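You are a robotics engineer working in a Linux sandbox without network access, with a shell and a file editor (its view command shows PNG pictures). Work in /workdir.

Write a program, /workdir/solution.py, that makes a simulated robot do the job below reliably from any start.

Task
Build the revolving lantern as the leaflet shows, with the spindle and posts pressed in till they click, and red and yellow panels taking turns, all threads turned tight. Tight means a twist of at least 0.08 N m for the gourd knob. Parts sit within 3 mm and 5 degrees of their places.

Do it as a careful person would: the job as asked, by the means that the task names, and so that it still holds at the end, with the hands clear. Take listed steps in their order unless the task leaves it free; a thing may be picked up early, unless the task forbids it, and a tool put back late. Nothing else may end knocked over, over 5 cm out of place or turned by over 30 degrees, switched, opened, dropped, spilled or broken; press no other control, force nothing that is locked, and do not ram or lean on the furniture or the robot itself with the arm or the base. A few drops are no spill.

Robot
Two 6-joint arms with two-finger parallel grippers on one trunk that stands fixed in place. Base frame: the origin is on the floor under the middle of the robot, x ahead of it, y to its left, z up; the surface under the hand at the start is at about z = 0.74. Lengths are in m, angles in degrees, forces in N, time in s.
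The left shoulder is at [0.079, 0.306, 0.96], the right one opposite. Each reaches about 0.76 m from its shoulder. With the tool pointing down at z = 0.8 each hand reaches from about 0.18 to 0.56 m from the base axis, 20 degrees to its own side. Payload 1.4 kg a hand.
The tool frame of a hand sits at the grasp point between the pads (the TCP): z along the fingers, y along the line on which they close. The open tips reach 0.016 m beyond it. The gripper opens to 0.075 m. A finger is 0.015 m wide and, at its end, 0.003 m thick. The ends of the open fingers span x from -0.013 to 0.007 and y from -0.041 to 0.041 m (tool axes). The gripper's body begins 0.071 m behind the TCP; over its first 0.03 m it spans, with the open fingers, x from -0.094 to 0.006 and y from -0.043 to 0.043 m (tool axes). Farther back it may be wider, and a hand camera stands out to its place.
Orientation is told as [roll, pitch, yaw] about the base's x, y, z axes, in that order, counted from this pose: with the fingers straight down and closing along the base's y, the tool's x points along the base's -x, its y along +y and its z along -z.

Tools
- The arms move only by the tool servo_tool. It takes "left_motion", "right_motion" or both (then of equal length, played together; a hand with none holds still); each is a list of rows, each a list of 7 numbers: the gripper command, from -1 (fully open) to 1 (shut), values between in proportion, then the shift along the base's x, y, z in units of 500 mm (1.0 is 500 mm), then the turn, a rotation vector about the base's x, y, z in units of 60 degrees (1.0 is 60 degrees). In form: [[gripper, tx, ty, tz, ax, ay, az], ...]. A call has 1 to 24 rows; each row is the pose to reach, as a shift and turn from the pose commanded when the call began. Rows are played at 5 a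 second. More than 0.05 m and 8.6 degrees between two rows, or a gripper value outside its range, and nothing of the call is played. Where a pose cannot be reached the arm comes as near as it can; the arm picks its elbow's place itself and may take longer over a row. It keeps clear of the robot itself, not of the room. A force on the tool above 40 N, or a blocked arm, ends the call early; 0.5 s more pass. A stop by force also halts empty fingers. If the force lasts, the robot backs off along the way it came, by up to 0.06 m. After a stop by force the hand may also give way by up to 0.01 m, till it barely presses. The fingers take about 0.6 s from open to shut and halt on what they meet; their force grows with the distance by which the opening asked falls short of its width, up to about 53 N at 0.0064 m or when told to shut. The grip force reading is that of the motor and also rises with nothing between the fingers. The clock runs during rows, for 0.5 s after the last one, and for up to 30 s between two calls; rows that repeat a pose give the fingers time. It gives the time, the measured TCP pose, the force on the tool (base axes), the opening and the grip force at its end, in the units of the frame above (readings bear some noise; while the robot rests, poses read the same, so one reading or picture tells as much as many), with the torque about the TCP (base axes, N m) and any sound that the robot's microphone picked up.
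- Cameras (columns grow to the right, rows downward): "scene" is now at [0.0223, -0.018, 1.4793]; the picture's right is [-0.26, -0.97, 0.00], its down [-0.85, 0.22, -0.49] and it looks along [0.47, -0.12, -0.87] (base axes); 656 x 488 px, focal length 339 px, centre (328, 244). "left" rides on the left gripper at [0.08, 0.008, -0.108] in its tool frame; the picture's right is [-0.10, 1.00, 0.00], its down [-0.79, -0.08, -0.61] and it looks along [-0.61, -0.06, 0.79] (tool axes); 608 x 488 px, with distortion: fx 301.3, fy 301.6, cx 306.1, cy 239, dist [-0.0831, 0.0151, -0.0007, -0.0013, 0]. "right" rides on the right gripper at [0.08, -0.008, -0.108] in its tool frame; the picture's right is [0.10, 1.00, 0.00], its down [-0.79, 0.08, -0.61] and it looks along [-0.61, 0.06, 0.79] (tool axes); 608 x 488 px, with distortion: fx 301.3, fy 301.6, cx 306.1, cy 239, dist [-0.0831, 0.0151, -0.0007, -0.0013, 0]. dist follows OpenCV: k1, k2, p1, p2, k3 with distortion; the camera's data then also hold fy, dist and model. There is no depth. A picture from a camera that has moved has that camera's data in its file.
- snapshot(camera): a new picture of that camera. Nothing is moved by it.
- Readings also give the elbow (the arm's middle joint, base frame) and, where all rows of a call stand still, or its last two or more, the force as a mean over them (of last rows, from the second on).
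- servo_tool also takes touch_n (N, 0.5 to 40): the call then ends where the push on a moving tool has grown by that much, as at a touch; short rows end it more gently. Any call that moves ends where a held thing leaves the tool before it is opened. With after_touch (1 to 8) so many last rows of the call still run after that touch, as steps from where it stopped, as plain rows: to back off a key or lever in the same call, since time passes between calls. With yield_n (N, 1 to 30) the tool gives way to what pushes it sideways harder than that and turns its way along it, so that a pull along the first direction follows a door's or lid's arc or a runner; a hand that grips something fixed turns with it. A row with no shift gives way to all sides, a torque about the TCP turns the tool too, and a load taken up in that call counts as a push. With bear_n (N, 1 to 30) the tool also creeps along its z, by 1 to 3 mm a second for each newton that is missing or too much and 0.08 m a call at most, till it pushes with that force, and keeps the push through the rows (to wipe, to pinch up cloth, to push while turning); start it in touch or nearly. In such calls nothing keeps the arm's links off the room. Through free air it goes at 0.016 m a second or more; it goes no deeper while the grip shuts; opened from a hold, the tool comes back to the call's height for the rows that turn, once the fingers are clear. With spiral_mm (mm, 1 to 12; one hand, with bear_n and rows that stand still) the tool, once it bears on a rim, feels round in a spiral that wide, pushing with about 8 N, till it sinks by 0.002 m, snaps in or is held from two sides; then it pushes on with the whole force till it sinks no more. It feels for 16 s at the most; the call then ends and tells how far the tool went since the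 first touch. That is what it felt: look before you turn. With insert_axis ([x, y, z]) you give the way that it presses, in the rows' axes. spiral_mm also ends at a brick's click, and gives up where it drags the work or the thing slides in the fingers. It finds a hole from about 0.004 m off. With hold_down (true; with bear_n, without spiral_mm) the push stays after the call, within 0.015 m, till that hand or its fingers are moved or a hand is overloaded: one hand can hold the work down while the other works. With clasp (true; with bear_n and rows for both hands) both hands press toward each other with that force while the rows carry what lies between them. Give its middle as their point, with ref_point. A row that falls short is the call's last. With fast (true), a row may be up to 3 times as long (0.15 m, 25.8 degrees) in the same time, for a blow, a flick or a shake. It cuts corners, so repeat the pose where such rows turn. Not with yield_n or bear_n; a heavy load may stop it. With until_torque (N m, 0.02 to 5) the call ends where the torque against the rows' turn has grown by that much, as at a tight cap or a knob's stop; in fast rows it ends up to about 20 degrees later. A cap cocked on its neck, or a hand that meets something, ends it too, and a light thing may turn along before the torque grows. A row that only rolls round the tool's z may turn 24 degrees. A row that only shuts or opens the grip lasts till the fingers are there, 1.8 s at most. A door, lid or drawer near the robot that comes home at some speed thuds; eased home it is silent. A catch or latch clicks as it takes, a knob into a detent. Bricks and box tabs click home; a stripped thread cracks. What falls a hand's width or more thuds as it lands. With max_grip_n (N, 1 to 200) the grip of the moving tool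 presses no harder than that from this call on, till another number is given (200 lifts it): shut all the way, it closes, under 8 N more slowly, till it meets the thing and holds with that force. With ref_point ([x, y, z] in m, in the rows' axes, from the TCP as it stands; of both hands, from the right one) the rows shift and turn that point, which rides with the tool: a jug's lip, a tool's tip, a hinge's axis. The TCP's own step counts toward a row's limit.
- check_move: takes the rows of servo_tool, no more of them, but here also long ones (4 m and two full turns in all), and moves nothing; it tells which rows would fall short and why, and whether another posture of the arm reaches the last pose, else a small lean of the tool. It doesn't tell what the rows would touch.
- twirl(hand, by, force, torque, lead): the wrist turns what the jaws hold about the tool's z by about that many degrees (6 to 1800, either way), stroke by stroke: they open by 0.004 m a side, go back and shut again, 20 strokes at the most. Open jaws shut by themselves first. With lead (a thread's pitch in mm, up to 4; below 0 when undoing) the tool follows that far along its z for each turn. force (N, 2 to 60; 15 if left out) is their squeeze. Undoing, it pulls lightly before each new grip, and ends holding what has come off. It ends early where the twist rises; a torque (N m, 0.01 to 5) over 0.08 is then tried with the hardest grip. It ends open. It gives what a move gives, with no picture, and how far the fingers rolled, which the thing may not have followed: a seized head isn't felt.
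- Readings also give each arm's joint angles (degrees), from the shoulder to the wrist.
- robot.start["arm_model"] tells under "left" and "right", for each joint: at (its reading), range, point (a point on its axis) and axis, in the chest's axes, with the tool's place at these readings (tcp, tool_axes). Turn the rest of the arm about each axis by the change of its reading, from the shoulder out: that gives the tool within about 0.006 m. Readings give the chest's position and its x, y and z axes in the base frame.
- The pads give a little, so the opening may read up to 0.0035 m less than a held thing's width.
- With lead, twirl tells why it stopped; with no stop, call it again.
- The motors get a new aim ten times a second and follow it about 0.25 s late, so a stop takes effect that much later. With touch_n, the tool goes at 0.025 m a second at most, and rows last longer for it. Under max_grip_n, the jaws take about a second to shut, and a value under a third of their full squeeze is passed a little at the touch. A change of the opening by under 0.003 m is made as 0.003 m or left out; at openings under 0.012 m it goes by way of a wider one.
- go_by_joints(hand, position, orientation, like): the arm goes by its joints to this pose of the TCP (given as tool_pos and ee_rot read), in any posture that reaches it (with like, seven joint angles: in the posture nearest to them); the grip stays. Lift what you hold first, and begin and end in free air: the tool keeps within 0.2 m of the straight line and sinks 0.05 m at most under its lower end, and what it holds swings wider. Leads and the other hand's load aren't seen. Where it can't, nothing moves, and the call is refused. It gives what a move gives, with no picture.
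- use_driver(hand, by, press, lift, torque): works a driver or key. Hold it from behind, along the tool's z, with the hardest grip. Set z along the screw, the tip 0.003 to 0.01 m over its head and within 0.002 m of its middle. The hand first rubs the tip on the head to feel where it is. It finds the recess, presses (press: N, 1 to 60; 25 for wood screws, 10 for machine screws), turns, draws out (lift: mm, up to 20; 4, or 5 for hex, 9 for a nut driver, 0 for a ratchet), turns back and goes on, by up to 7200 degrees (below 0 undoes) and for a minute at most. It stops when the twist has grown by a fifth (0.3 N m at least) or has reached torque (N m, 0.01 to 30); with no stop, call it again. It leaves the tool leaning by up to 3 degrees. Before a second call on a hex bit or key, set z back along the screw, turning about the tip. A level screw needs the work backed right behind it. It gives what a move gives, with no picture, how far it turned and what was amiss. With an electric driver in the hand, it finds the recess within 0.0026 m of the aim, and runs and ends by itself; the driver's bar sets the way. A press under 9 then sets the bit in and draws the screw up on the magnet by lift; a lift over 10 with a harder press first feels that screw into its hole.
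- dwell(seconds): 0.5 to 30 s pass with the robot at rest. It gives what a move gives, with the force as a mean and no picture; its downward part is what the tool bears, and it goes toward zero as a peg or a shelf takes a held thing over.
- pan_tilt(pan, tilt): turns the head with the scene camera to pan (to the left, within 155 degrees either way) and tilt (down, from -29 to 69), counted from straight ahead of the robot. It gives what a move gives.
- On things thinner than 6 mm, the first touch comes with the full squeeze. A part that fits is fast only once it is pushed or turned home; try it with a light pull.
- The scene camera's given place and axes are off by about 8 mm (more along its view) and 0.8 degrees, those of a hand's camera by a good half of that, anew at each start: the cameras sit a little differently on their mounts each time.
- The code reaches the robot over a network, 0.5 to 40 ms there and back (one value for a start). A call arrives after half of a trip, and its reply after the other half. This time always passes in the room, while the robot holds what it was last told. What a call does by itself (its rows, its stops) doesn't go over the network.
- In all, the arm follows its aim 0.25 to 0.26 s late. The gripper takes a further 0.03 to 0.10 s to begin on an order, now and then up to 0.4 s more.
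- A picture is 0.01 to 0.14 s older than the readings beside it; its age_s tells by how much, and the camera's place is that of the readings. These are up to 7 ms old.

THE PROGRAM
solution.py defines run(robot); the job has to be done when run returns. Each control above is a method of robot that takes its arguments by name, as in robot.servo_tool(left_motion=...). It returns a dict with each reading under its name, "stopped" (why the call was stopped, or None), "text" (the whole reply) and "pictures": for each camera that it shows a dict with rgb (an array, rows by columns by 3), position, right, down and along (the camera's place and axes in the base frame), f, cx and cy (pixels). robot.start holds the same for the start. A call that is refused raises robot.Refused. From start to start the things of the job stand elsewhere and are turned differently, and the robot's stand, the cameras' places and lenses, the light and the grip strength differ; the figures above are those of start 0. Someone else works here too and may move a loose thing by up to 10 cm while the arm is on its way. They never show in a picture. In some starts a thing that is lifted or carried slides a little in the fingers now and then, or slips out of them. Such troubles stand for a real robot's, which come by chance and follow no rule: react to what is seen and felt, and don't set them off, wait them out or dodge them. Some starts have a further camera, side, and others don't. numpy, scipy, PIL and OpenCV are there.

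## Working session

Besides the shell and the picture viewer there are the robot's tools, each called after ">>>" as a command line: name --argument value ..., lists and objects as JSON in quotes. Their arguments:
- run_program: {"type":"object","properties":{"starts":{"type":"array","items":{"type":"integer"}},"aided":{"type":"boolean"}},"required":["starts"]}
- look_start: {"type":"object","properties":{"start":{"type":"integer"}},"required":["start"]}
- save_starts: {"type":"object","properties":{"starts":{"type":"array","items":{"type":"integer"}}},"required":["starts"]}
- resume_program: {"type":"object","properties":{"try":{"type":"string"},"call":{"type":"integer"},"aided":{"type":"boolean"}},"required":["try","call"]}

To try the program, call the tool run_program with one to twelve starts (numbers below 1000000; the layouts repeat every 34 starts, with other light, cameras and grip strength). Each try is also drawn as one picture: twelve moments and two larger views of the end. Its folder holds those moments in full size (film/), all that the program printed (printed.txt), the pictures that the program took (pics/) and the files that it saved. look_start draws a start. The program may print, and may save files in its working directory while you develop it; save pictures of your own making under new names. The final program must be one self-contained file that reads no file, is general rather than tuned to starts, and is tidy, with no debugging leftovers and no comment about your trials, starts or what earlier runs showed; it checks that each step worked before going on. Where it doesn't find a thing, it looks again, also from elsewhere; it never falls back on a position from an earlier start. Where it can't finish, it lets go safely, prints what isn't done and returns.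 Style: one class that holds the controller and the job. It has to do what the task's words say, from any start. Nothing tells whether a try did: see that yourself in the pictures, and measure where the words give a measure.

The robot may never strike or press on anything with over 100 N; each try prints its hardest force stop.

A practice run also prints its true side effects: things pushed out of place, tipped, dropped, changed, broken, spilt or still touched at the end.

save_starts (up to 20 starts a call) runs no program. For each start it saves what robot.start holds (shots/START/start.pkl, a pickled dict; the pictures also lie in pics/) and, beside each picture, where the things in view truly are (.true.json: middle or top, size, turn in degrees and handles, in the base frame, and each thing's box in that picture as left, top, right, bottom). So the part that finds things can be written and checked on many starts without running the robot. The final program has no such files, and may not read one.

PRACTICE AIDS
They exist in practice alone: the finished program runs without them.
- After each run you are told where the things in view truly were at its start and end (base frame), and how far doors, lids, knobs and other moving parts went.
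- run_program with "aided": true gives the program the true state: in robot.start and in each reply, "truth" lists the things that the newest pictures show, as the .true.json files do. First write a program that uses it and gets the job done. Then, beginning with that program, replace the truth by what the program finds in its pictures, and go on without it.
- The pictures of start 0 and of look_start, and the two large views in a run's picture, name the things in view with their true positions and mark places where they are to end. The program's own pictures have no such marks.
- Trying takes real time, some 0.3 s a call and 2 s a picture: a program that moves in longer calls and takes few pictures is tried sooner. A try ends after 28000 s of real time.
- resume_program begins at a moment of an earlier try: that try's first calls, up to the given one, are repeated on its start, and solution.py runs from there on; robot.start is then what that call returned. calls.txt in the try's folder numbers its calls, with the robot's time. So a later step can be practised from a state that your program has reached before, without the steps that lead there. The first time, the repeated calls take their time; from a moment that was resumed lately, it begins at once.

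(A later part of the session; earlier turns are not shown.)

```bash
cd /workdir && cat src/f_job.py
```

```text
# ---------------------------------------------------------------- the job

ALL_ROUND = np.arange(0, 360, 15)
LANTERN_SITE = np.array([0.32, -0.06, TABLE])
LOOKOUTS = [(0.6, -0.42), (0.62, -0.17), (0.35, -0.6), (0.24, -0.3), (0.22, -0.05), (0.25, 0.3),
            (0.6, 0.2)]


def upright(yaws):
    return turn(z=np.asarray(yaws))


def lying(middle, height):
    """Resting poses of a thing on its side, from the heights (mm) of its middle and of its axis."""
    return upright(ALL_ROUND) @ shift(-middle * MM, 0, height * MM) @ turn(y=90)


# For each kind of thing: the region (x0, x1, y0, y1) and the resting poses it is looked for in.
WHOLE_TABLE = (0.15, 0.8, -0.8, 0.5)
SEARCH = {
    "base": ((0.2, 0.65, -0.4, 0.35), upright(range(0, 60, 10))),
    "post rack": ((0.35, 0.65, -0.1, 0.6), upright([0])),
    "panel rack": ((0.35, 0.65, -0.65, 0.05), upright([0])),
    "crown": ((0.15, 0.7, -0.3, 0.6), upright(range(0, 60, 8))),
    "rotor": (WHOLE_TABLE, upright([0])),
    "leaflet": ((0.45, 0.85, -0.45, 0.45), upright(range(-32, 33, 4))),
    "ring": (WHOLE_TABLE, upright(range(0, 120, 20))),
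    "knob": (WHOLE_TABLE, np.r_[lying(16, 14), upright([0])]),
}


def grasps(height, yaws, pitches, width, opening, approach, lift=30, back=0):
    """Ways to take a part, coming down on it; the first pitch is the best one. Lengths are in mm."""
    yaw, pitch = grid(yaws, pitches)
    poses = tool_pose((0, 0, height * MM), yaw, pitch) @ shift((-pitch / 6).clip(0, 4) * MM, 0, -back * MM)
    return Record(poses=poses, costs=abs(pitch - pitches[0]) / 10, width=width * MM,
                  opening=opening * MM, approach=approach * MM, lift=lift * MM)


GRASPS = {
    "base": grasps(36.5, ALL_ROUND, (0, -10, -20), 22, 50, 35, 10),
    "spindle": grasps(113, (-30, -15, 0, 15, 30), (-22, -15, -30, -38), 4.3, 21, 42),
    "ring": grasps(19, ALL_ROUND, (18, 22), 56, 75, 45),
    "rotor": grasps(70, ALL_ROUND, (-5, -15, -25, -35, 5), 16.4, 50, 36),
    "post": grasps(128, CORNERS, (-20, -10, -27, -34), 18, 30, 55),
    "panel": grasps(113, (0, 180), (-25, -18, -12, -32, -40), 3, 22, 40, 35),
    "crown": grasps(28, ALL_ROUND, (-10, 0, -20, -30), 29.2, 56, 45),
    "knob": grasps(22, ALL_ROUND, (0,), 28, 50, 50),
}
RING_FETCHING = grasps(20, ALL_ROUND, (0, -15, -25, -35, -42), 56, 75, 45)
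KNOB_FETCHING = grasps(15, (0, 180), (90, -90, 75, -75, 105, -105, 60, -60, 120, -120, 130, -130),
                       28, 48, 40, back=7)
KNOB_TILTING = grasps(15, (0, 180), (-50, 50, -47, 47, -54, 54), 28, 48, 40, back=7)
KNOB_FETCHING.costs = KNOB_TILTING.costs = 0.0


def fitting(height, clear, entry, yaws=ALL_ROUND, radius=0.0, clicks=False):
    """How a part goes on: its seats, and the heights (mm) over them where it is free and where it enters."""
    return Record(seats=shift(radius, 0, height * MM) @ upright(yaws), clear=clear * MM,
                  entry=entry * MM, clicks=clicks)


FITTINGS = {
    "spindle": fitting(18.3, 14.7, 14.7, clicks=True),
    "ring": fitting(18, 126, 15),
    "rotor": fitting(77.7, 66, 18),
    "post": fitting(18.5, 13.2, 13.2, CORNERS + 30, SOCKET_RADIUS, clicks=True),
    "panel": fitting(31.8, 134, 128, (90, -90), APOTHEM * MM),
    "crown": fitting(159.7, 15, 15, CORNERS),
    "knob": fitting(33, 11, 11),
}
IN_SEAT = doubt_of(2.0, 2.0)


def strain(joints):
    """A cost that grows toward the joints' limits, and is infinite close to them."""
    margin = joint_margin(joints)
    return np.where(margin > 3, ((18 - margin).clip(0) / 10) ** 2 + (joints[..., 5] / 100) ** 2, np.inf)


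def crowding(room):
    """A cost that grows as the room round the hand shrinks, and is infinite when none is left."""
    return np.where(room > 0.0015, ((0.016 - room).clip(0) / 0.008) ** 2, np.inf)


def screened(hulls, eyes, targets):
    """Whether a hull lies in the line of sight from each eye to its target."""
    return gaps_to(hulls, np.linspace(eyes, targets, 16, axis=-2)[..., :-2, :], 0, 0.003).min(-1) < 0.002


def parked(hand):
    return tool_pose((0.2, 0.53 * SIDE[hand], 1.0), 45 * SIDE[hand], -10)


def raised(pose, height):
    return shift(z=height) @ pose


def apart(pose, other):
    return np.linalg.norm(pose[..., :3, 3] - other[..., :3, 3], axis=-1)


class LanternBuilder:
    """Controls the two arms and does the job. A step that goes wrong raises RuntimeError."""

    def __init__(self, robot):
        self.robot = robot
        self.arms = {hand: make_arm(hand, robot.start) for hand in SIDE}
        self.kit = make_kit()
        self.base = self.kit["base"]
        self.clicked = False
        self.redness = {f"panel {k + 1}": 0.0 for k in range(6)}
        self.note(robot.start)

    # ------------------------------------------------------------ moving

    def note(self, reply):
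        """Takes over the readings of a reply."""
        self.reply = reply
        self.clicked |= any(word in str(reply.get("heard")) for word in ("snap", "click"))
        for hand, arm in self.arms.items():
            arm.width = reply[hand + "_gripper_width"]
            arm.tool.solids = finger_solids(arm.width)
            set_reading(arm, read_pose(reply, hand))
        return reply

    def servo(self, arm, commands, **options):
        """Plays these commanded poses as rows; returns whether all of them were played."""
        jaws = 1 - 2 * arm.opening / FULL_OPENING
        for first in range(0, len(commands), 24):
            steps = [step_between(arm.command, pose) for pose in commands[first:first + 24]]
            rows = [[jaws, *(offset / 0.5), *(rotation / 60)] for offset, rotation in steps]
            reply = self.note(self.robot.servo_tool(
                **{arm.name + "_motion": np.array(rows).tolist()}, **options))
            stopped = reply["stopped"] or any("out of reach" in key for key in reply)
            if stopped:
                arm.command, arm.sag = arm.read, np.zeros((2, 3))
            else:
                arm.command = commands[first + len(rows) - 1]
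            self.check_load(arm)
            if stopped:
                return False
        return True

    def check_load(self, arm):
        thing = arm.load
        if thing is not None and arm.width < 0.4 * arm.plan.ways.width:
            hang(thing, None)
            thing.known, arm.load = False, None
            raise RuntimeError(f"the {thing.name} has slipped out of the fingers")

    def move(self, arm, *poses, pace=1.0, rest=0, touching=False, **options):
        """Moves the tool in straight lines through true poses, then rests for some rows.

        Unless something may be touching, what the arm stays behind is taken as its sag.
        """
        commands = [arm.command]
        for pose in poses:
            commands += in_steps(np.array([commands[-1], stepped(reading_for(arm, pose), arm.sag)]), pace)
        done = self.servo(arm, commands[1:] + commands[-1:] * rest, **options)
        if not touching:
            arm.sag += 0.8 * (step_between(arm.read, arm.command) - arm.sag)
        return done

    def travel(self, arm, pose, opening=None):
        """Takes the tool to a pose by a way that keeps clear of everything known."""
        goal = joints_for(arm, pose)
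        other = self.other(arm)
        hulls = arm_hulls(other, other.joints) + self.hulls(arm.tool)
        route = find_route(arm, goal, hulls, max(arm.width, opening or 0))
        if route is None or joint_margin(goal) < 0:
            raise RuntimeError(f"the {arm.name} hand finds no free way")
        if opening is not None:
            arm.opening = opening
        commands = [arm.command]
        for start, end in zip(route, route[1:]):
            reads = links(arm.name, np.linspace(start, end, 24)[1:])[-1]
            commands += in_steps(np.array(commands[-1:] + [stepped(read, arm.sag) for read in reads]))
        if not self.servo(arm, commands[1:] + commands[-1:]):
            raise RuntimeError(f"the {arm.name} hand was stopped on its way")
        arm.sag += 0.5 * (step_between(arm.read, arm.command) - arm.sag)

    def settle(self, arm, pose, point=(0, 0, 0), tolerance=0.0005, tries=4):
        """Corrects the tool till a point that rides with it stands over its place."""
        for _ in range(tries):
            miss = carry(pose, point) - carry(arm.tool.pose, point)
            if np.hypot(*miss[:2]) < tolerance and abs(miss[2]) < 0.002:
                break
            self.move(arm, pose)

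    def set_jaws(self, arm, opening, **options):
        arm.opening = opening
        self.servo(arm, [arm.command], **options)

    def park(self, arm):
        if apart(arm.tool.pose, parked(arm.name)) > 0.05:
            self.travel(arm, parked(arm.name))

    def other(self, arm):
        return self.arms["left" if arm.name == "right" else "right"]

    def things(self):
        """The things whose places are known."""
        return [thing for thing in self.kit.values() if getattr(lineage(thing)[-1], "known", True)]

    def family(self, root):
        return [root] + [thing for thing in self.kit.values()
                         if thing is not root and rides_on(thing, root)]

    def hulls(self, but=None):
        return hulls_of(thing for thing in self.things() if not rides_on(thing, but))

    # ------------------------------------------------------------ seeing

    def hand_view(self, arm):
        picture = self.robot.snapshot(camera=arm.name)["pictures"][arm.name]
        return make_view(picture, arm.eye, [each.tool for each in self.arms.values()] + self.things())

    def scene_view(self):
        picture = self.robot.snapshot(camera="scene")["pictures"]["scene"]
        eye = frame(camera_pose(picture), doubt=doubt_of([6, 6, 10], 0.6))
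        return make_view(picture, eye, self.things())

    def look(self, arm, *loose, watched=False):
        """Takes a picture with the hand's camera and corrects the arm, its load and the things.

        When watched, the other hand's picture of the same moment is fitted along with it.
        """
        arms = [arm, self.other(arm)] if watched else [arm]
        views = [self.hand_view(each) for each in arms]
        held = [thing for thing in self.things() if rides_on(thing, arm.grip)]
        around = [thing for thing in self.things()
                  if not rides_on(thing, arm.grip) and thing.kind not in ("trunk", "leaflet")]
        movable = [thing for thing in around if thing.parent is None or any(thing is it for it in loose)]
        gripped = [arm.grip] if held else []
        free = [each.tool for each in arms] + movable + gripped
        priors = [item.pose.copy() for item in free]
        rough_fit(views[0], around, [arm.tool] + movable)
        if watched:
            rough_fit(views[1], around, [arms[1].tool])
        if held:
            rough_fit(views[-1], held, gripped)
        covariance = fit([(view, around + held) for view in views], free, priors)
        if sum(thing.count for thing in around) > 0.4 * sum(thing.total for thing in around):
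            for k, each in enumerate(arms):
                learn_faults(each, covariance[6 * k:6 * k + 6, 6 * k:6 * k + 6])
        else:
            for item, prior in zip(free, priors):
                item.pose = prior
        return views

    def confirm(self, arm, thing, watched=False):
        """Looks, and makes sure that a thing still stands where it was."""
        view = self.look(arm, thing, watched=watched)[0]
        if thing.parent is not None:
            if thing.seen < 0.25:
                raise RuntimeError(f"the {thing.name} is not seen in its place")
        elif thing.seen < 0.55:
            pose = thing.pose
            if not self.find(view, thing, pose) or apart(pose, thing.pose) > 0.004:
                raise RuntimeError(f"the {thing.name} has been moved")
            thing.pose = pose

    def viewpoint(self, arm, targets, hulls, distances, across=None):
        """A free tool pose from which the hand's camera sees these points, best across a heading."""
        uniform, count = np.random.default_rng(0).uniform, 3000
        poses = tool_pose((0, 0, 0), uniform(-180, 180, count), uniform(-45, 10, count))
        sights = np.c_[uniform(-0.55, -0.2, count), uniform(-0.35, 0.35, count), np.ones(count)]
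        sights = np.einsum("nij,nj->ni", poses[:, :3, :3], sights)
        sights /= np.linalg.norm(sights, axis=1, keepdims=True)
        distance = uniform(*distances, count)
        eyes = targets.mean(0) - distance[:, None] * sights
        poses[:, :3, 3] = eyes - poses[:, :3, :3] @ arm.eye.pose[:3, 3]
        costs = strain(solve(arm.name, poses)) + 10 * distance
        if across is not None:
            costs += 4 * (sights @ turn(z=across)[:3, 0]) ** 2 + 4 * sights[:, 2] ** 2
        for best in np.argsort(costs)[:1200].reshape(4, -1):
            joints = joints_for(arm, poses[best])
            totals = (costs[best] + strain(joints) + 5 * screened(hulls, eyes[best, None], targets).mean(1)
                      + crowding(clearance(arm, joints, hulls, FULL_OPENING) - 0.024))
            if np.isfinite(totals.min()):
                return poses[best[totals.argmin()]]
        return None

    def inspect(self, arm, targets):
        """Looks at these points from a distance; returns the view, or None if the arm can't."""
        other = self.other(arm)
        spot = self.viewpoint(arm, targets, self.hulls() + arm_hulls(other, other.joints), (0.26, 0.45))
        if spot is not None:
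            self.travel(arm, spot, FULL_OPENING)
            return self.look(arm)[0]
        return None

    def watch(self, arm, poses, target):
        """Brings the other hand to where it sees from the side what this one does at the last pose."""
        watcher, hulls = self.other(arm), self.hulls()
        for pose in poses:
            for rise in (0, 0.08):
                hulls += arm_hulls(arm, joints_for(arm, raised(pose, rise)))
        spot = self.viewpoint(watcher, target[None], hulls, (0.24, 0.5), heading(poses[-1]))
        self.travel(watcher, parked(watcher.name) if spot is None else spot, FULL_OPENING)

    def find(self, view, thing, near=None):
        """Looks for a thing in this view, all over the table or near a pose; returns whether it is found."""
        (region, rests), bodies = SEARCH[thing.kind], self.family(thing)
        if near is not None:
            region = np.repeat(near[:2, 3], 2) + (-0.13, 0.13, -0.13, 0.13)
        guesses = locate(view, bodies, region, rests, 0.008 if thing.kind == "leaflet" else 0.004)
        others = [body for body in view.bodies if not rides_on(body, thing)]
        view.bodies, fits = others + bodies, []
        for score, pose in guesses[:6]:
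            if score >= 0.7 * guesses[0][0]:
                thing.pose, thing.doubt = pose, on_table(pose, 5, 5)
                fit([(view, bodies)], [thing], search=True, reaches=(4, 3, 2))
                fits.append((thing.seen * thing.count * np.sqrt(score), thing.seen, score, thing.pose))
        _, thing.seen, score, thing.pose = max(fits, key=lambda entry: entry[0])
        thing.doubt, thing.known = on_table(thing.pose), score > 0.2 and thing.seen > 0.3
        if not thing.known:
            view.bodies = others
        return thing.known

    def sort_panels(self, view):
        """Adds what a view shows of the panels' colours; the three reddest count as red."""
        for name in self.redness:
            self.redness[name] += redness(view, self.kit[name])
        for rank, name in enumerate(sorted(self.redness, key=self.redness.get)):
            self.kit[name].solids[1].colour = "yellow" if rank < 3 else "red"

    def survey(self):
        """Finds the things on the table from the head, and ties each arm's readings to them."""
        for hand, arm in self.arms.items():
            view = make_view(self.robot.start["pictures"][hand], arm.eye, [arm.tool])
            fit([(view, [arm.tool])], [arm.eye], search=True)
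            self.park(arm)
        view = self.scene_view()
        for name in SEARCH:
            self.find(view, self.kit[name])
        self.sort_panels(view)
        bodies = [thing for thing in self.things() if thing.kind != "trunk"]
        roots = [thing for thing in bodies if thing.parent is None]
        for thing in roots:
            thing.doubt = 25 * thing.doubt
        fit([(view, bodies)], [view.eye] + roots, reaches=(3, 2, 2))
        for thing in roots:
            thing.doubt = thing.doubt / 25
        for arm in self.arms.values():
            self.sort_panels(self.inspect(arm, self.base.pose[None, :3, 3]))
            self.park(arm)
        return view

    def seek(self, thing):
        """Makes sure that a thing's place is known: from the head, else from the hands."""
        thing = lineage(thing)[-1]
        if getattr(thing, "known", True):
            return
        for arm in self.arms.values():
            self.park(arm)
        if self.find(self.scene_view(), thing):
            return
        for x, y in LOOKOUTS:
            arm = self.arms["left" if y > 0 else "right"]
            targets = np.column_stack(grid(x + np.array([-0.04, 0.04]), y + np.array([-0.07, 0, 0.07]), 0.755))
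            view = self.inspect(arm, targets)
            if view is not None and self.find(view, thing, shift(x, y, TABLE)):
                return
        raise RuntimeError(f"the {thing.name} is nowhere to be seen")

    # ------------------------------------------------------------ planning

    def reach_costs(self, arm, poses, holds, ways, height, hulls):
        """What it costs the arm to come down from a height, for each pose of a thing and each hold."""
        tools = (poses[:, None] @ holds).reshape(-1, 4, 4)
        able = np.flatnonzero(joint_margin(solve(arm.name, tools)) > -3)
        costs = np.full(len(tools), np.inf)
        if len(able):
            joints = np.array([joints_for(arm, raised(tools[able], rise)) for rise in (0, height / 3, height)])
            strains = strain(joints).max(0)
            able, joints = able[np.isfinite(strains)], joints[:, np.isfinite(strains)]
            costs[able] = strains[np.isfinite(strains)]
        if len(able):
            room = np.min([clearance(arm, row, hulls, ways.opening) for row in joints], 0)
            eyes = (tools[able] @ arm.eye.pose)[:, :3, 3]
            costs[able] += crowding(room) + screened(hulls, eyes, poses[able // len(holds), :3, 3] + 0.02 * UP)
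        return costs.reshape(len(poses), -1)

    def plans(self, thing, starts, goals, hover, ways, goal_costs=0.0):
        """For each start, the best hand, grasp and goal for taking a thing to one of the goals."""
        hulls, best = self.hulls(thing), [Record(cost=np.inf)] * len(starts)
        for arm in self.arms.values():
            picks = ways.costs + self.reach_costs(arm, starts, ways.poses, ways, ways.approach, hulls)
            usable = np.flatnonzero(np.isfinite(picks).any(0))
            if not len(usable):
                continue
            places = self.reach_costs(arm, goals, ways.poses[usable], ways, hover, hulls).T + goal_costs
            for start, totals in enumerate(picks[:, usable] + places.min(1)):
                k = totals.argmin()
                if totals[k] < best[start].cost:
                    best[start] = Record(cost=totals[k], arm=arm, ways=ways, grasp=ways.poses[usable[k]],
                                         goal=places[k].argmin())
        return best

    def plan(self, thing, goals, hover, ways, goal_costs=0.0):
        return self.plans(thing, placed(thing)[None], goals, hover, ways, goal_costs)[0]

    def free_spots(self, thing, rests):
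        """Resting poses for a small thing at a few roomy spots in the right hand's easy reach."""
        x, y = grid(np.arange(0.24, 0.42, 0.02), np.arange(-0.66, -0.2, 0.02))
        room = gaps_to(self.hulls(thing), np.c_[x, y, 0 * x + 0.78], 0, 0.12)
        merits = (np.minimum(room, np.hypot(x - LANTERN_SITE[0], y - LANTERN_SITE[1]) - 0.13)
                  - 0.3 * abs(np.hypot(x - 0.06, y + 0.3) - 0.3))
        spots = []
        for _ in range(3):
            k = merits.argmax()
            spots.append(shift(x[k], y[k], TABLE) @ rests)
            merits[np.hypot(x - x[k], y - y[k]) < 0.05] = -np.inf
        return np.concatenate(spots)

    def prepare(self, thing, goals, hover, ways, fetching=None, goal_costs=0.0):
        """Plans a thing's way to one of the goals; one that lies badly is first fetched nearer."""
        plan = self.plan(thing, goals, hover, ways, goal_costs)
        if plan.cost > 7 and fetching is not None:
            rest = shift(z=thing.pose[2, 3] - TABLE) @ turn(*step_between(np.eye(4), thing.pose)[1])
            spots = self.free_spots(thing, upright(ALL_ROUND[::2]) @ rest)
            onward = np.array([each.cost for each in self.plans(thing, spots, goals, hover, ways, goal_costs)])
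            detour = self.plan(thing, spots, 0.03, fetching, onward)
            if np.isfinite(detour.cost) and onward[detour.goal] < plan.cost - 2:
                self.relocate(thing, detour, spots[detour.goal])
                plan = self.plan(thing, goals, hover, ways, goal_costs)
        if not np.isfinite(plan.cost):
            raise RuntimeError(f"no hand can bring the {thing.name} to its place")
        return plan

    # ------------------------------------------------------------ taking and placing

    def take(self, thing, plan):
        """Takes hold of a thing and lifts it."""
        arm, ways = plan.arm, plan.ways
        self.travel(arm, raised(placed(thing) @ plan.grasp, ways.approach), ways.opening)
        self.confirm(arm, thing)
        goal = placed(thing) @ plan.grasp
        self.settle(arm, raised(goal, ways.approach - 0.006), tolerance=0.0015, tries=2)
        self.move(arm, raised(goal, 0.003), pace=0.5)
        self.confirm(arm, thing)
        self.settle(arm, placed(thing) @ plan.grasp, tolerance=0.001, tries=3)
        self.set_jaws(arm, 0.0)
        if not 0.4 * ways.width < arm.width < ways.width + 0.004:
            self.withdraw(arm, ways.opening, ways.approach)
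            raise RuntimeError(f"the fingers have missed the {thing.name}")
        arm.grip.pose, arm.load, arm.plan = np.eye(4), thing, plan
        hang(thing, arm.grip)
        offset = to_twist(thing.pose @ plan.grasp) * (1, 0, 1, 0, 1, 0)
        thing.pose = from_twist(offset) @ inverse(plan.grasp)
        self.move(arm, raised(arm.tool.pose, ways.lift), pace=0.4, rest=1)

    def tool_for(self, arm, pose):
        """Where the tool stands when its load has this pose."""
        return pose @ inverse(arm.grip.pose @ arm.load.pose)

    def withdraw(self, arm, opening, rise):
        self.set_jaws(arm, opening)
        self.move(arm, raised(arm.tool.pose, rise), pace=0.7)

    def let_go(self, arm, parent, pose, rise=0.0):
        """Leaves the load at a pose in its new parent's axes."""
        thing, ways = arm.load, arm.plan.ways
        thing.parent, thing.pose, arm.load = parent, pose, None
        self.withdraw(arm, ways.opening, max(ways.approach, rise))

    def relocate(self, thing, plan, goal, rest=None):
        """Carries a thing to a pose on the table, from which it may drop into a resting pose."""
        arm = plan.arm
        self.park(self.other(arm))
        self.take(thing, plan)
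        self.travel(arm, self.tool_for(arm, raised(goal, plan.ways.lift)))
        self.look(arm)
        self.move(arm, self.tool_for(arm, raised(goal, -0.004)), pace=0.3, rest=1, touching=True)
        rest = goal if rest is None else rest
        self.let_go(arm, None, shift(*(placed(thing) - goal)[:2, 3]) @ rest)
        thing.doubt = on_table(thing.pose)
        self.confirm(arm, thing)

    def insert(self, arm, parent, seat, way):
        """Brings the load over its seat, finds the way in, and lowers it home."""
        thing = arm.load

        def hand_at(height):
            return self.tool_for(arm, raised(placed(parent) @ seat, height))

        def height():
            return (placed(thing) - placed(parent) @ seat)[2, 3]

        self.travel(arm, hand_at(way.clear + 0.018))
        self.confirm(arm, self.base, watched=True)
        if way.clear > way.entry + 0.002:
            self.settle(arm, hand_at(way.clear + 0.008), tolerance=0.0015, tries=2)
        for _ in range(6):
            self.move(arm, hand_at(way.entry + 0.008), pace=0.5)
            self.look(arm, watched=True)
            self.settle(arm, hand_at(way.entry + 0.004), (arm.grip.pose @ thing.pose)[:3, 3])
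            self.move(arm, hand_at(way.entry - 0.009), pace=0.08, touching=True)
            self.report(thing, parent, seat)
            if height() < way.entry - 0.0045:
                break
        else:
            raise RuntimeError(f"the {thing.name} does not go in")
        self.clicked = False
        self.move(arm, hand_at(-0.004), pace=0.35, rest=1, touching=True)
        self.report(thing, parent, seat)
        if way.clicks:
            self.press(arm, hand_at(0))
            self.report(thing, parent, seat)

    def report(self, thing, parent, seat):
        pass

    def press(self, arm, pose):
        """Pushes straight down, harder and harder, till the load clicks in."""
        aim = reading_for(arm, pose)
        for force in range(12, 46, 4):
            aim[2, 3] = arm.read[2, 3]
            command = stepped(pushing(arm.name, aim, -force * UP), arm.sag)
            if self.clicked or not self.servo(arm, in_steps(np.array([arm.command, command]), 0.3)):
                break
        self.move(arm, pose, pace=0.6, touching=True)
        if not self.clicked:
            raise RuntimeError(f"the {arm.load.name} does not click in")

    # ------------------------------------------------------------ the leaflet's steps

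    def place_base(self):
        """Sets the base down where the hands reach all of its sides well."""
        base = self.base
        x, y, yaw = grid(np.arange(0.3, 0.46, 0.01), np.arange(-0.2, 0.11, 0.01),
                         heading(base.pose) + np.arange(-30, 31, 6))
        sites = shift(x, y, TABLE) @ turn(z=yaw)
        costs = (((np.hypot(x - 0.06, y + 0.3) - 0.35).clip(0) / 0.02) ** 2
                 + ((np.hypot(x - 0.06, y - 0.3) - 0.44).clip(0) / 0.03) ** 2
                 + (wrap(yaw - np.arctan2(y + 0.3, x - 0.06) / DEG, 60) / 15) ** 2
                 + crowding(gaps_to(self.hulls(base), sites[:, :3, 3] + 0.02 * UP, 0.118)) + 5 * apart(sites, base.pose))
        best = np.argsort(costs)[:6]
        plan = self.prepare(base, sites[best], 0.01, GRASPS["base"], goal_costs=costs[best])
        self.relocate(base, plan, sites[best[plan.goal]])

    def mount(self, name, angle=0):
        """Puts a part on the lantern, at an angle round its axis."""
        thing = self.kit[name]
        way, parent = FITTINGS[thing.kind], self.base
        seats = turn(z=angle) @ way.seats
        self.seek(parent)
        self.seek(thing)
        fetching = RING_FETCHING if name == "ring" else None
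        plan = self.prepare(thing, placed(parent) @ seats, way.clear + 0.018, GRASPS[thing.kind], fetching)
        arm, seat = plan.arm, seats[plan.goal]
        goal = placed(parent) @ seat
        self.watch(arm, [placed(thing) @ plan.grasp, raised(goal, way.clear) @ plan.grasp, goal @ plan.grasp],
                   raised(goal, way.entry)[:3, 3])
        self.take(thing, plan)
        self.insert(arm, parent, seat, way)
        self.let_go(arm, parent, seat.copy(), way.clear + 0.01 if name == "ring" else 0)
        thing.doubt = IN_SEAT
        self.look(arm, thing, watched=True)
        self.report(thing, parent, seat)
        if way.clicks:
            thing.pose = seat

    def stand_knob(self):
        """Sets the knob up on the table, so that it can be taken from above."""
        knob = self.kit["knob"]
        self.seek(knob)
        self.park(self.arms["left"])
        view = self.inspect(self.arms["right"], knob.pose[None, :3, 3])
        if view is not None and not self.find(view, knob, knob.pose):
            raise RuntimeError("the knob has been moved")
        if lean(knob.pose) > 45:
            tilt, yaw = grid((-11, -5, 0, 5, 11), ALL_ROUND)
            goals = self.free_spots(knob, shift(z=0.002) @ upright(yaw) @ turn(y=tilt))
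            plan = self.prepare(knob, goals, 0.03, KNOB_TILTING, KNOB_FETCHING, np.tile(abs(tilt) / 6, 3))
            self.relocate(knob, plan, goals[plan.goal], shift(*goals[plan.goal][:2, 3], TABLE))
```

```bash
cd /workdir && cat src/a_head.py src/d_parts.py src/e_arm.py
```

```text
"""Builds the revolving lantern: spindle, candle ring, rotor, posts, panels, crown and knob.

The arms' readings are only roughly true, so every grasp and every fit is steered by the
cameras: solid models of the parts and of the fingers are fitted to the edges in the pictures.
"""
from itertools import accumulate
from types import SimpleNamespace as Record

import cv2
import numpy as np
from scipy.linalg import block_diag
from scipy.ndimage import maximum_filter
from scipy.sparse.csgraph import dijkstra
from scipy.spatial.transform import Rotation

TABLE = 0.74
MM = 1e-3
DEG = np.pi / 180
UP = np.array([0.0, 0.0, 1.0])
SIDE = {"left": 1, "right": -1}


# ---------------------------------------------------------------- poses

def shift(x=0.0, y=0.0, z=0.0):
    """The pose of a shift. Like most helpers here, it also takes arrays of values."""
    offsets = np.stack(np.broadcast_arrays(x, y, z), -1)
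    pose = np.tile(np.eye(4), offsets.shape[:-1] + (1, 1))
    pose[..., :3, 3] = offsets
    return pose


def turn(x=0.0, y=0.0, z=0.0):
    """The pose of a rotation vector, given in degrees."""
    vectors = np.stack(np.broadcast_arrays(x, y, z), -1) * DEG
    pose = np.tile(np.eye(4), vectors.shape[:-1] + (1, 1))
    matrices = Rotation.from_rotvec(vectors.reshape(-1, 3)).as_matrix()
    pose[..., :3, :3] = matrices.reshape(vectors.shape + (3,))
    return pose


def inverse(pose):
    return np.linalg.inv(pose)


def carry(pose, points):
    """Points that are given in a pose's own axes, in the axes of its parent."""
    moved = np.asarray(points) @ np.swapaxes(pose[..., :3, :3], -1, -2)
    return moved + (pose[:3, 3] if pose.ndim == 2 else pose[..., None, :3, 3])


def from_twist(twist):
    return shift(*twist.T[:3]) @ turn(*(twist.T[3:] / DEG))


def to_twist(pose):
    return np.r_[pose[:3, 3], Rotation.from_matrix(pose[:3, :3]).as_rotvec()]


def step_between(start, end):
    """The shift (m) and the turn (degrees) from one pose to another, in the base's axes."""
    rotation = Rotation.from_matrix(end[:3, :3] @ start[:3, :3].T)
    return np.array([end[:3, 3] - start[:3, 3], rotation.as_rotvec() / DEG])


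def stepped(pose, step):
    return shift(*(pose[:3, 3] + step[0])) @ turn(*step[1]) @ shift(*-pose[:3, 3]) @ pose


def blend(start, end, shares):
    """Poses on the straight way between two poses."""
    offset, rotation = step_between(start, end)
    poses = turn(*np.multiply.outer(rotation, shares)) @ start
    poses[..., :3, 3] = start[:3, 3] + np.multiply.outer(shares, offset)
    return poses


def heading(pose):
    """Where the pose's x axis points, in degrees about the vertical."""
    return np.arctan2(pose[..., 1, 0], pose[..., 0, 0]) / DEG


def lean(pose):
    """The angle between the pose's z axis and the vertical, in degrees."""
    return np.arccos(np.clip(pose[..., 2, 2], -1, 1)) / DEG


def wrap(angle, period=360):
    return (angle + period / 2) % period - period / 2


def spread(place, angle):
    """Six standard deviations from millimetres and degrees (one or three values each)."""
    return np.r_[np.broadcast_to(place, 3) * MM, np.broadcast_to(angle, 3) * DEG]


def doubt_of(place, angle):
    return np.diag(spread(place, angle) ** 2)


def grid(*values):
    """Every combination of these values, as one flat array for each."""
    return [axis.ravel() for axis in np.meshgrid(*map(np.atleast_1d, values), indexing="ij")]


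FINGERS_DOWN = turn(y=180)


def tool_pose(point, yaw=0.0, pitch=0.0):
    """A hand at a point; a negative pitch points its fingers ahead along the yaw."""
    return shift(*point) @ turn(z=yaw) @ turn(y=pitch) @ FINGERS_DOWN


# ---------------------------------------------------------------- the parts, in mm

CORNERS = np.arange(0, 360, 60)
SOCKET_RADIUS = 90 * MM
APOTHEM = 77.9


def base_solids():
    solids = [solid("maroon", polygon(115, 6), 1, 17.7)]
    for angle in CORNERS:
        solids.append(solid("gold", polygon(13.8, 6, 30), 17.7, 31.7,
                            place=turn(z=angle) @ shift(SOCKET_RADIUS)))
        solids.append(solid("maroon", rectangle(APOTHEM - 5.6, APOTHEM + 5.7, -35, 35), 17.7, 30.6,
                            place=turn(z=angle + 30)))
    return solids + lathe("gold", [(17.7, 10.9), (31.5, 10.9), (33, 9.4)])


def spindle_solids():
    return (lathe("wood", [(0, 4.5), (2, 5.9), (90, 5.9), (93, 2.9)], 12)
            + lathe("steel", [(93, 2.15), (122, 2.15), (125, 0.6)], 8))


def ring_solids():
    solids = lathe("steel", [(0, 28), (14, 28)], 32)
    for angle in (0, 120, 240):
        solids += lathe("red", [(14, 4.3), (31, 4.3)], 10, turn(z=angle) @ shift(19 * MM))
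    return solids


def rotor_solids():
    return lathe("drum", [(0, 52), (49.3, 52)], 48) + lathe("wood", [(49.3, 8.2), (77, 8.2)], 14)


def post_solids():
    solids = lathe("wood", [(0, 5), (2, 6.6), (12.4, 6.6), (141.2, 6)], 6)
    for angle in (0, 60, 120):
        fin = rectangle(-9.7, 9.7, -1.4, 1.4)
        solids.append(solid("wood", fin, 12.4, 138.2, place=turn(z=angle)))
        solids.append(solid("wood", fin, 138.2, 141.2, fin * (1, 0.15), turn(z=angle)))
    return solids + lathe("wood", [(141.2, 3.8), (149, 3.8), (156, 1)], 10)


def panel_solids():
    return [solid("wood", rectangle(-39, 39, 0, 124), -1.5, 1.5, place=turn(x=90)),
            solid("yellow", rectangle(-31.2, 31.2, 7.8, 116.2), -1.55, 1.55, place=turn(x=90))]


def crown_solids():
    solids = lathe("maroon", [(0, 14.6), (31.5, 14.6), (33, 13.1)]) + lathe("steel", [(33, 3), (43, 3)], 8)
    for angle in CORNERS:
        solids += lathe("gold", [(0, 11.6), (9.2, 11.6)], 16, turn(z=angle) @ shift(SOCKET_RADIUS))
        solids.append(solid("maroon", rectangle(APOTHEM - 5.9, APOTHEM + 5.9, -36, 36), 0, 8.8,
                            place=turn(z=angle + 30)))
        solids.append(solid("maroon", rectangle(10, 82, -3.8, 3.8), 0, 8, place=turn(z=angle)))
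    return solids


def knob_solids():
    return lathe("gold", [(0, 11.2), (5, 14), (20.3, 13.8), (25.2, 5.7), (31.8, 9), (38.3, 6.4),
                          (43.6, 0.8)])


def leaflet_solids():
    return [solid("paper", rectangle(0, 3, -211.6, 211.6), 0, 303, place=turn(y=30))]


def hull(half_x, half_y, z0, z1, radius=0.0, place=np.eye(4)):
    """A box with rounded upright edges that the arms keep clear of."""
    return Record(pose=place @ shift(z=(z0 + z1) / 2 * MM), radius=radius * MM,
                  half=np.array([half_x, half_y, (z1 - z0) / 2]) * MM)


KINDS = {
    "base": (base_solids, [hull(0, 0, 0, 17.7, 112), hull(0, 0, 0, 33, 11)]
             + [hull(8, 52, 0, 31.7, 4, turn(z=angle + 30) @ shift(APOTHEM * MM)) for angle in CORNERS]),
    "spindle": (spindle_solids, [hull(0, 0, 0, 93, 6), hull(0, 0, 93, 125, 2.2)]),
    "ring": (ring_solids, [hull(0, 0, 0, 14, 28), hull(0, 0, 14, 33, 23.5)]),
    "rotor": (rotor_solids, [hull(0, 0, 0, 50, 52), hull(0, 0, 50, 77, 8.2)]),
    "post": (post_solids, [hull(0, 0, 0, 141, 10), hull(0, 0, 141, 156, 4)]),
    "panel": (panel_solids, [hull(39, 1.5, 0, 124)]),
    "crown": (crown_solids, [hull(0, 0, 0, 9, 102), hull(0, 0, 0, 43, 14.6)]
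              + [hull(11, 3, 0, 28, 0, turn(z=angle) @ shift(0.11)) for angle in CORNERS]),
    "knob": (knob_solids, [hull(0, 0, 0, 22, 14), hull(0, 0, 22, 43.6, 9)]),
    "post rack": (lambda: [solid("rack", rectangle(-18.2, 18.2, -140, 140), 0, 19.1)],
                  [hull(18.2, 140, 0, 19.1), hull(9, 158, 0, 6)]),
    "panel rack": (lambda: [solid("rack", rectangle(-30, 30, -125, 125), 0, 27)],
                   [hull(30, 125, 0, 27), hull(9, 143, 0, 6)]),
    "trunk": (lambda: [solid("finger", rectangle(40, 162, -435, 435), 800, 862, traced=False)],
              [hull(160, 435, 795, 865), hull(0, 0, 865, 1500, 45)]
              + [hull(0, 0, 865, 1070, 68, shift(0.06, 0.3 * side)) for side in (1, -1)]),
    "leaflet": (leaflet_solids, [hull(5, 214, 0, 306, 0, turn(y=30))]),
}

IN_RACK = {"spindle": doubt_of([0.4, 0.4, 0.05], [1.0, 1.0, 0.1]),
           "post": doubt_of([0.4, 0.4, 0.05], [0.6, 0.6, 3.0]),
           "panel": doubt_of([0.7, 0.7, 0.05], [1.8, 0.05, 1.0])}


def on_table(pose, place=2.5, angle=1.5):
    """The doubt of a thing that rests on the table in this pose, from millimetres and degrees."""
    axes = block_diag(pose[:3, :3], pose[:3, :3])
    return axes.T @ doubt_of([place, place, 0.05], [0.02, 0.02, angle]) @ axes


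def make_thing(kind, pose=np.eye(4), parent=None, doubt=None):
    """A frame with the solids that cameras see and the hulls that arms avoid."""
    build, hulls = KINDS[kind]
    thing = frame(pose.copy(), parent, build(), doubt)
    thing.kind, thing.hulls = kind, hulls
    ends = np.concatenate([part.corners[part.edges] for part in thing.solids])
    points = np.linspace(ends[:, 0], ends[:, 1], 14).reshape(-1, 3)
    thing.skin = points[np.unique(np.round(points / 0.012), axis=0, return_index=True)[1]]
    return thing


def make_kit():
    """All things of the job, with the spindle, posts and panels in their racks."""
    kit = {kind: make_thing(kind) for kind in
           ("base", "crown", "rotor", "post rack", "panel rack", "leaflet", "ring", "knob", "trunk")}
    kit["spindle"] = make_thing("spindle", shift(0, -0.12, 0.004), kit["post rack"], IN_RACK["spindle"])
    for k in range(6):
        kit[f"post {k + 1}"] = make_thing("post", shift(0, 0.04 * k - 0.08, 0.006),
                                          kit["post rack"], IN_RACK["post"])
        kit[f"panel {k + 1}"] = make_thing("panel", shift(0, 0.105 - 0.042 * k, 0.008),
                                           kit["panel rack"], IN_RACK["panel"])
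    for name, thing in kit.items():
        thing.name, thing.known = name, name == "trunk"
    return kit


# ---------------------------------------------------------------- the arms

JOINT_LOW = np.array([-148, -88, 25, -88, 2, -118.0])
JOINT_HIGH = np.array([173, 118, 175, 88, 178, 118.0])
JOINT_STIFFNESS = np.array([80, 80, 80, 10, 10, 10.0])
FULL_OPENING = 0.075
TOOL_NOISE = doubt_of(0.6, 0.1)
IN_GRIP = doubt_of([2.0, 0.3, 2.0], [0.4, 2.0, 0.4])

# Sections of a finger, from its root to its end: z, then its span in x and in y outside the gap.
FINGER = np.array([[-62, -60, 7.3, 5.2, 22.1], [-52, -74.3, 7.3, 5.2, 22.1],
                   [-9.3, -24.2, 4.7, -0.2, 7.3], [15.5, -6.8, 5.1, 0, 2.9]])

# Balls (x, y, z, radius) that fill the gripper's body, its motor and its camera.
HAND_BALLS = np.array(
    [(x, y, -85, 16) for x in (-80, -62, -44, -26, -8) for y in (-31, -10, 10, 31)]
    + [(-44, 0, -118, 34), (-44, 0, -152, 34), (12, 0, -132, 16), (36, 0, -132, 16),
       (60, 0, -132, 16), (90, 0, -122, 31)]) * MM


def links(hand, joints):
    """The frames of the arm's foot, of its links and of its tool, as the readings have them."""
    side, angles = SIDE[hand], joints.T
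    return list(accumulate([
        shift(0.06 + 0 * angles[0], 0.3 * side, 0.92),
        turn(z=-side * angles[0]) @ shift(0.02, 0, 0.04),
        turn(y=angles[1]) @ shift(0, 0, 0.264),
        turn(y=angles[2] - 90) @ shift(0.245, 0, 0.06),
        turn(y=angles[3] - 90) @ shift(0, 0, -0.074),
        turn(x=side * (angles[4] - 90)),
        turn(z=side * angles[5]) @ shift(-0.044, 0, -0.1663) @ FINGERS_DOWN], np.matmul))


def solve(hand, poses):
    """The joint angles for tool poses; a pose that is too far leaves the elbow straight."""
    side, upper, fore = SIDE[hand], 0.264, np.hypot(0.245, 0.06)
    wrist = poses @ FINGERS_DOWN @ shift(0.044, 0, 0.1663)
    x, y, z = (wrist[..., :3, 3] - (0.06, 0.3 * side, 0.96)).T
    swing = np.arctan2(y, x)
    axes = turn(z=-swing / DEG) @ wrist
    tilt = np.arctan2(axes[..., 0, 2], axes[..., 2, 2])
    out, up = np.hypot(x, y) - 0.02 + 0.074 * np.sin(tilt), z + 0.074 * np.cos(tilt)
    bend = np.arccos(np.clip((out ** 2 + up ** 2 - upper ** 2 - fore ** 2) / (2 * upper * fore), -1, 1))
    shoulder = np.arctan2(out, up) - np.arctan2(fore * np.sin(bend), upper + fore * np.cos(bend))
    elbow = bend + np.arctan2(0.06, 0.245)
    return np.stack([-side * swing, shoulder, elbow, tilt - shoulder - elbow + np.pi,
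                     np.pi / 2 - side * np.arcsin(np.clip(axes[..., 1, 2], -1, 1)),
                     side * np.arctan2(axes[..., 1, 0], axes[..., 1, 1])], -1) / DEG


def joint_margin(joints):
    return np.minimum(joints - JOINT_LOW, JOINT_HIGH - joints).min(-1)


def pushing(hand, read, force):
    """The pose to command so that the soft arm, held back at this reading, gives this force."""
    joints = solve(hand, read)
    levers = (links(hand, joints + 0.01 * np.eye(6))[-1][:, :3, 3] - read[:3, 3]) / (0.01 * DEG)
    return links(hand, joints + levers @ force / JOINT_STIFFNESS / DEG)[-1]


def error_rows(hand, joints):
    """How the tool's true pose leaves its reading with each unknown fault of the arm.

    The faults, each scaled to a standard deviation of one, are offsets of the joints, errors
    that vary round the joints, and small misplacements of the foot, the links and the tool.
    """
    frames = links(hand, joints)
    relative = inverse(frames[-1]) @ np.array(frames)
    axes = relative[..., :3, :3]
    twists = np.zeros(axes.shape[:-2] + (6, 6))
    twists[..., :3, :3] = twists[..., 3:, 3:] = axes
    twists[..., :3, 3:] = np.cross(relative[..., :3, 3:], axes, axis=-2)
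    turns = np.stack([twists[k, ..., axis] for k, axis in enumerate((5, 4, 4, 4, 3, 5))], -1) * DEG
    angles = joints[..., None, :] * DEG
    return np.concatenate(
        [turns * size for size in (2.5, 0.35 * np.sin(angles), 0.35 * np.cos(angles),
                                   0.12 * np.sin(2 * angles), 0.12 * np.cos(2 * angles))]
        + [twists[0] * spread(10, 0.8), twists[6] * spread(0.8, 0.15)]
        + [twist * spread(0.7, 0.12) for twist in twists[1:6]], -1)


def read_pose(reply, hand):
    pose = shift(*reply[hand + "_tool_pos"])
    pose[:3, :3] = Rotation.from_euler("xyz", reply[hand + "_ee_rot"], degrees=True).as_matrix()
    return pose @ FINGERS_DOWN


def finger_solids(opening):
    solids = [solid("finger", rectangle(-94, 8, -46, 46), -110, -60, traced=False)]
    gap = opening / 2 / MM
    for side in (1, -1):
        outlines = [rectangle(x0, x1, *sorted([side * (gap + y0), side * (gap + y1)]))
                    for _, x0, x1, y0, y1 in FINGER]
        solids += [solid("finger", outlines[k], FINGER[k, 0], FINGER[k + 1, 0], outlines[k + 1],
                         traced=k > 0) for k in range(3)]
    return solids


def hand_balls(opening):
    """Balls (x, y, z, radius) that fill the hand, in the tool's axes."""
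    balls = []
    for z in (14, 8, 1, -7, -16, -27, -40, -54):
        x0, x1, y0, y1 = (np.interp(z, FINGER[:, 0], column) for column in FINGER.T[1:])
        radius = (y1 - y0) / 2
        balls += [(x, side * (opening / 2 / MM + y0 + radius), z, radius) for side in (1, -1)
                  for x in np.linspace(x0 + radius, x1 - radius, 3 if z > -5 else 5)]
    return np.r_[np.array(balls) * MM, HAND_BALLS]


def make_arm(hand, start):
    """What is known of an arm: its readings, its true pose, its faults and its camera."""
    read = read_pose(start, hand)
    tool = frame(read.copy())
    mount = inverse(read) @ camera_pose(start["pictures"][hand])
    return Record(name=hand, tool=tool, mount=mount, grip=frame(np.eye(4), tool, doubt=IN_GRIP),
                  eye=frame(mount.copy(), tool, doubt=doubt_of([2.5, 2.5, 4.5], 0.45)),
                  read=read, command=read, sag=np.zeros((2, 3)), joints=solve(hand, read),
                  width=FULL_OPENING, opening=FULL_OPENING, load=None, plan=None,
                  faults=np.zeros(72), fault_doubt=np.eye(72),
                  remainder=np.zeros(6), looked_at=np.zeros(6))


def misreading(arm, joints):
    """The twist from the tool's reading to its true pose; near the last look it is known best."""
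    nearness = np.exp(-(((joints - arm.looked_at) / 30) ** 2).sum(-1, keepdims=True))
    return error_rows(arm.name, joints) @ arm.faults + nearness * arm.remainder


def true_pose(arm, joints):
    return links(arm.name, joints)[-1] @ from_twist(misreading(arm, joints))


def reading_for(arm, poses):
    """What the tool reads when it truly stands at these poses."""
    reads = poses
    for _ in range(2):
        reads = poses @ inverse(from_twist(misreading(arm, solve(arm.name, reads))))
    return reads


def joints_for(arm, poses):
    return solve(arm.name, reading_for(arm, poses))


def set_reading(arm, read):
    arm.read, arm.joints = read, solve(arm.name, read)
    rows = error_rows(arm.name, arm.joints)
    arm.tool.pose = true_pose(arm, arm.joints)
    arm.tool.doubt = rows @ arm.fault_doubt @ rows.T + TOOL_NOISE


def learn_faults(arm, covariance):
    """Updates the arm's faults from the tool's pose as a fit has left it, with its covariance."""
    rows, twist = error_rows(arm.name, arm.joints), to_twist(inverse(arm.read) @ arm.tool.pose)
    gain = arm.fault_doubt @ rows.T @ inverse(arm.tool.doubt)
    arm.faults = arm.faults + gain @ (twist - rows @ arm.faults)
    arm.fault_doubt = arm.fault_doubt - 0.9 * gain @ (arm.tool.doubt - covariance) @ gain.T
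    arm.remainder, arm.looked_at = twist - rows @ arm.faults, arm.joints


# ---------------------------------------------------------------- keeping clear

def hulls_of(things):
    """The things' hulls as they stand now, each with its bounding box in the base frame."""
    hulls = []
    for thing in things:
        for part in thing.hulls:
            pose = placed(thing) @ part.pose
            extent = abs(pose[:3, :3]) @ (part.half + (part.radius, part.radius, 0))
            hulls.append(Record(pose=pose, half=part.half, radius=part.radius,
                                low=pose[:3, 3] - extent, high=pose[:3, 3] + extent))
    return hulls


def arm_balls(arm, joints, opening, load=None):
    """Balls that fill forearm, wrist and hand at these joint angles, and the skin of the load."""
    frames = links(arm.name, joints)
    balls = hand_balls(opening)
    if load is not None:
        skin = carry(arm.grip.pose @ load.pose, load.skin)
        balls = np.r_[balls, np.c_[skin, np.zeros(len(skin))]]
    centres = [carry(frames[3], [[-0.18, 0, 0], [-0.12, 0, 0], [-0.06, 0, 0], [0, 0, 0]]),
               carry(frames[4], [[0, 0, 0], [0.05, 0, 0]]),
               carry(true_pose(arm, joints), balls[:, :3])]
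    return np.concatenate(centres, -2), np.r_[np.full(6, 0.05), balls[:, 3]]


def arm_hulls(arm, joints):
    """Coarse hulls round an arm, for the other one to keep clear of."""
    frames = links(arm.name, joints)
    spots = [(frames[2], (0, 0, -0.13), 60), (frames[2], (0, 0, 0), 65), (frames[3], (-0.16, 0, 0), 60),
             (frames[3], (-0.08, 0, 0), 60), (frames[3], (0, 0, 0), 60), (frames[4], (0.025, 0, 0), 70),
             (frames[6], (-0.04, 0, -0.1), 70), (frames[6], (-0.02, 0, -0.03), 62),
             (frames[6], (0.08, 0, -0.125), 50)]
    return hulls_of(Record(parent=None, pose=shift(*carry(pose, point)), hulls=[hull(0, 0, -size, size, size)])
                    for pose, point, size in spots)


def gaps_to(hulls, centres, radii, far=0.04):
    """The distance of each ball from the nearest hull, up to far."""
    points, sizes = centres.reshape(-1, 3), np.broadcast_to(radii, centres.shape[:-1]).ravel()
    low, high = (points.T - sizes - far).copy(), (points.T + sizes + far).copy()
    gaps = np.full(len(points), far)
    for part in hulls:
        near = np.flatnonzero(((low < part.high[:, None]) & (high > part.low[:, None])).all(0))
        if len(near):
            x, y, z = (abs((points[near] - part.pose[:3, 3]) @ part.pose[:3, :3]) - part.half).T
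            flat = np.hypot(x.clip(0), y.clip(0)) + np.maximum(x, y).clip(max=0) - part.radius
            distance = np.hypot(flat.clip(0), z.clip(0)) + np.maximum(flat, z).clip(max=0)
            gaps[near] = np.minimum(gaps[near], distance - sizes[near])
    return gaps.reshape(centres.shape[:-1])


def clearance(arm, joints, hulls, opening, load=None):
    """How far the arm and its load stay from the hulls and the table at these joint angles."""
    centres, radii = arm_balls(arm, joints, opening, load)
    return np.minimum(gaps_to(hulls, centres, radii), centres[..., 2] - radii - TABLE).min(-1)


def joint_distance(start, end):
    """Roughly how far (m) the farthest part of the hand goes between two sets of joint angles."""
    return np.linalg.norm((end - start) * DEG * (0.45, 0.4, 0.4, 0.3, 0.25, 0.15), axis=-1)


def find_route(arm, goal, hulls, opening):
    """Joint angles by which the arm gets to the goal with room to spare, or None."""
    ends = np.array([arm.joints, goal])
    at_ends = clearance(arm, ends, hulls, opening, arm.load).clip(max=0.008) - 0.002

    def spare_room(joints):
        away = (joint_distance(ends, joints[:, None]) - 0.04).clip(0)
        needed = (at_ends + 0.2 * away).min(1).clip(max=0.022)
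        return clearance(arm, joints, hulls, opening, arm.load) - needed

    def is_free(start, end):
        return spare_room(np.linspace(start, end, int(joint_distance(start, end) / 0.014) + 2)).min() > 0

    if is_free(*ends):
        return ends
    generator = np.random.default_rng(0)
    lifts = shift(z=np.array([0.02, 0.04, 0.07, 0.11, 0.16, 0.21]))
    extra = np.concatenate([solve(arm.name, lifts @ links(arm.name, end)[-1]) for end in ends])
    for size in (0.5, 1.0, 1.6):
        shares = generator.uniform(-0.2, 1.2, (60, 1)).clip(0, 1)
        scatter = generator.normal((0, -16, -12, 6, 0, 0), (14, 14, 14, 18, 8, 25), (60, 6))
        extra = np.r_[extra, ends[0] + shares * (goal - ends[0]) + size * scatter]
        extra = extra[joint_margin(extra) > 3]
        extra = extra[spare_room(extra) > 0]
        nodes = np.r_[ends, extra]
        crowding = 3 - clearance(arm, nodes, hulls, opening, arm.load) / 0.016
        costs = joint_distance(nodes, nodes[:, None]) * np.maximum(crowding, crowding[:, None]) + 0.02
        costs[0, 1] = costs[1, 0] = np.inf
        checked = set()
        for _ in range(50):
            total, following = dijkstra(costs, indices=1, return_predecessors=True)
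            if not np.isfinite(total[0]):
                break
            route = [0]
            while route[-1] != 1:
                route.append(following[route[-1]])
            for leg in zip(route, route[1:]):
                if leg not in checked and not is_free(*nodes[list(leg)]):
                    costs[leg] = costs[leg[::-1]] = np.inf
                    break
                checked.add(leg)
            else:
                return nodes[route]
    return None


def in_steps(poses, pace=1.0):
    """Thins out a dense row of poses to steps that the servo takes, easing into the last one."""
    lengths = np.linalg.norm(np.diff(poses[:, :3, 3], axis=0), axis=1)
    angles = Rotation.from_matrix(poses[1:, :3, :3] @ np.swapaxes(poses[:-1, :3, :3], 1, 2)).magnitude()
    effort = np.r_[0, np.cumsum(np.maximum(lengths / 0.046, angles / DEG / 8) + 1e-9)] / pace
    marks = np.interp(np.linspace(0, effort[-1], int(effort[-1]) + 2)[1:], effort, np.arange(len(poses)))
    before = np.minimum(marks.astype(int), len(poses) - 2)
    return [blend(poses[k], poses[k + 1], mark - k) for k, mark in zip(before, marks)]
```

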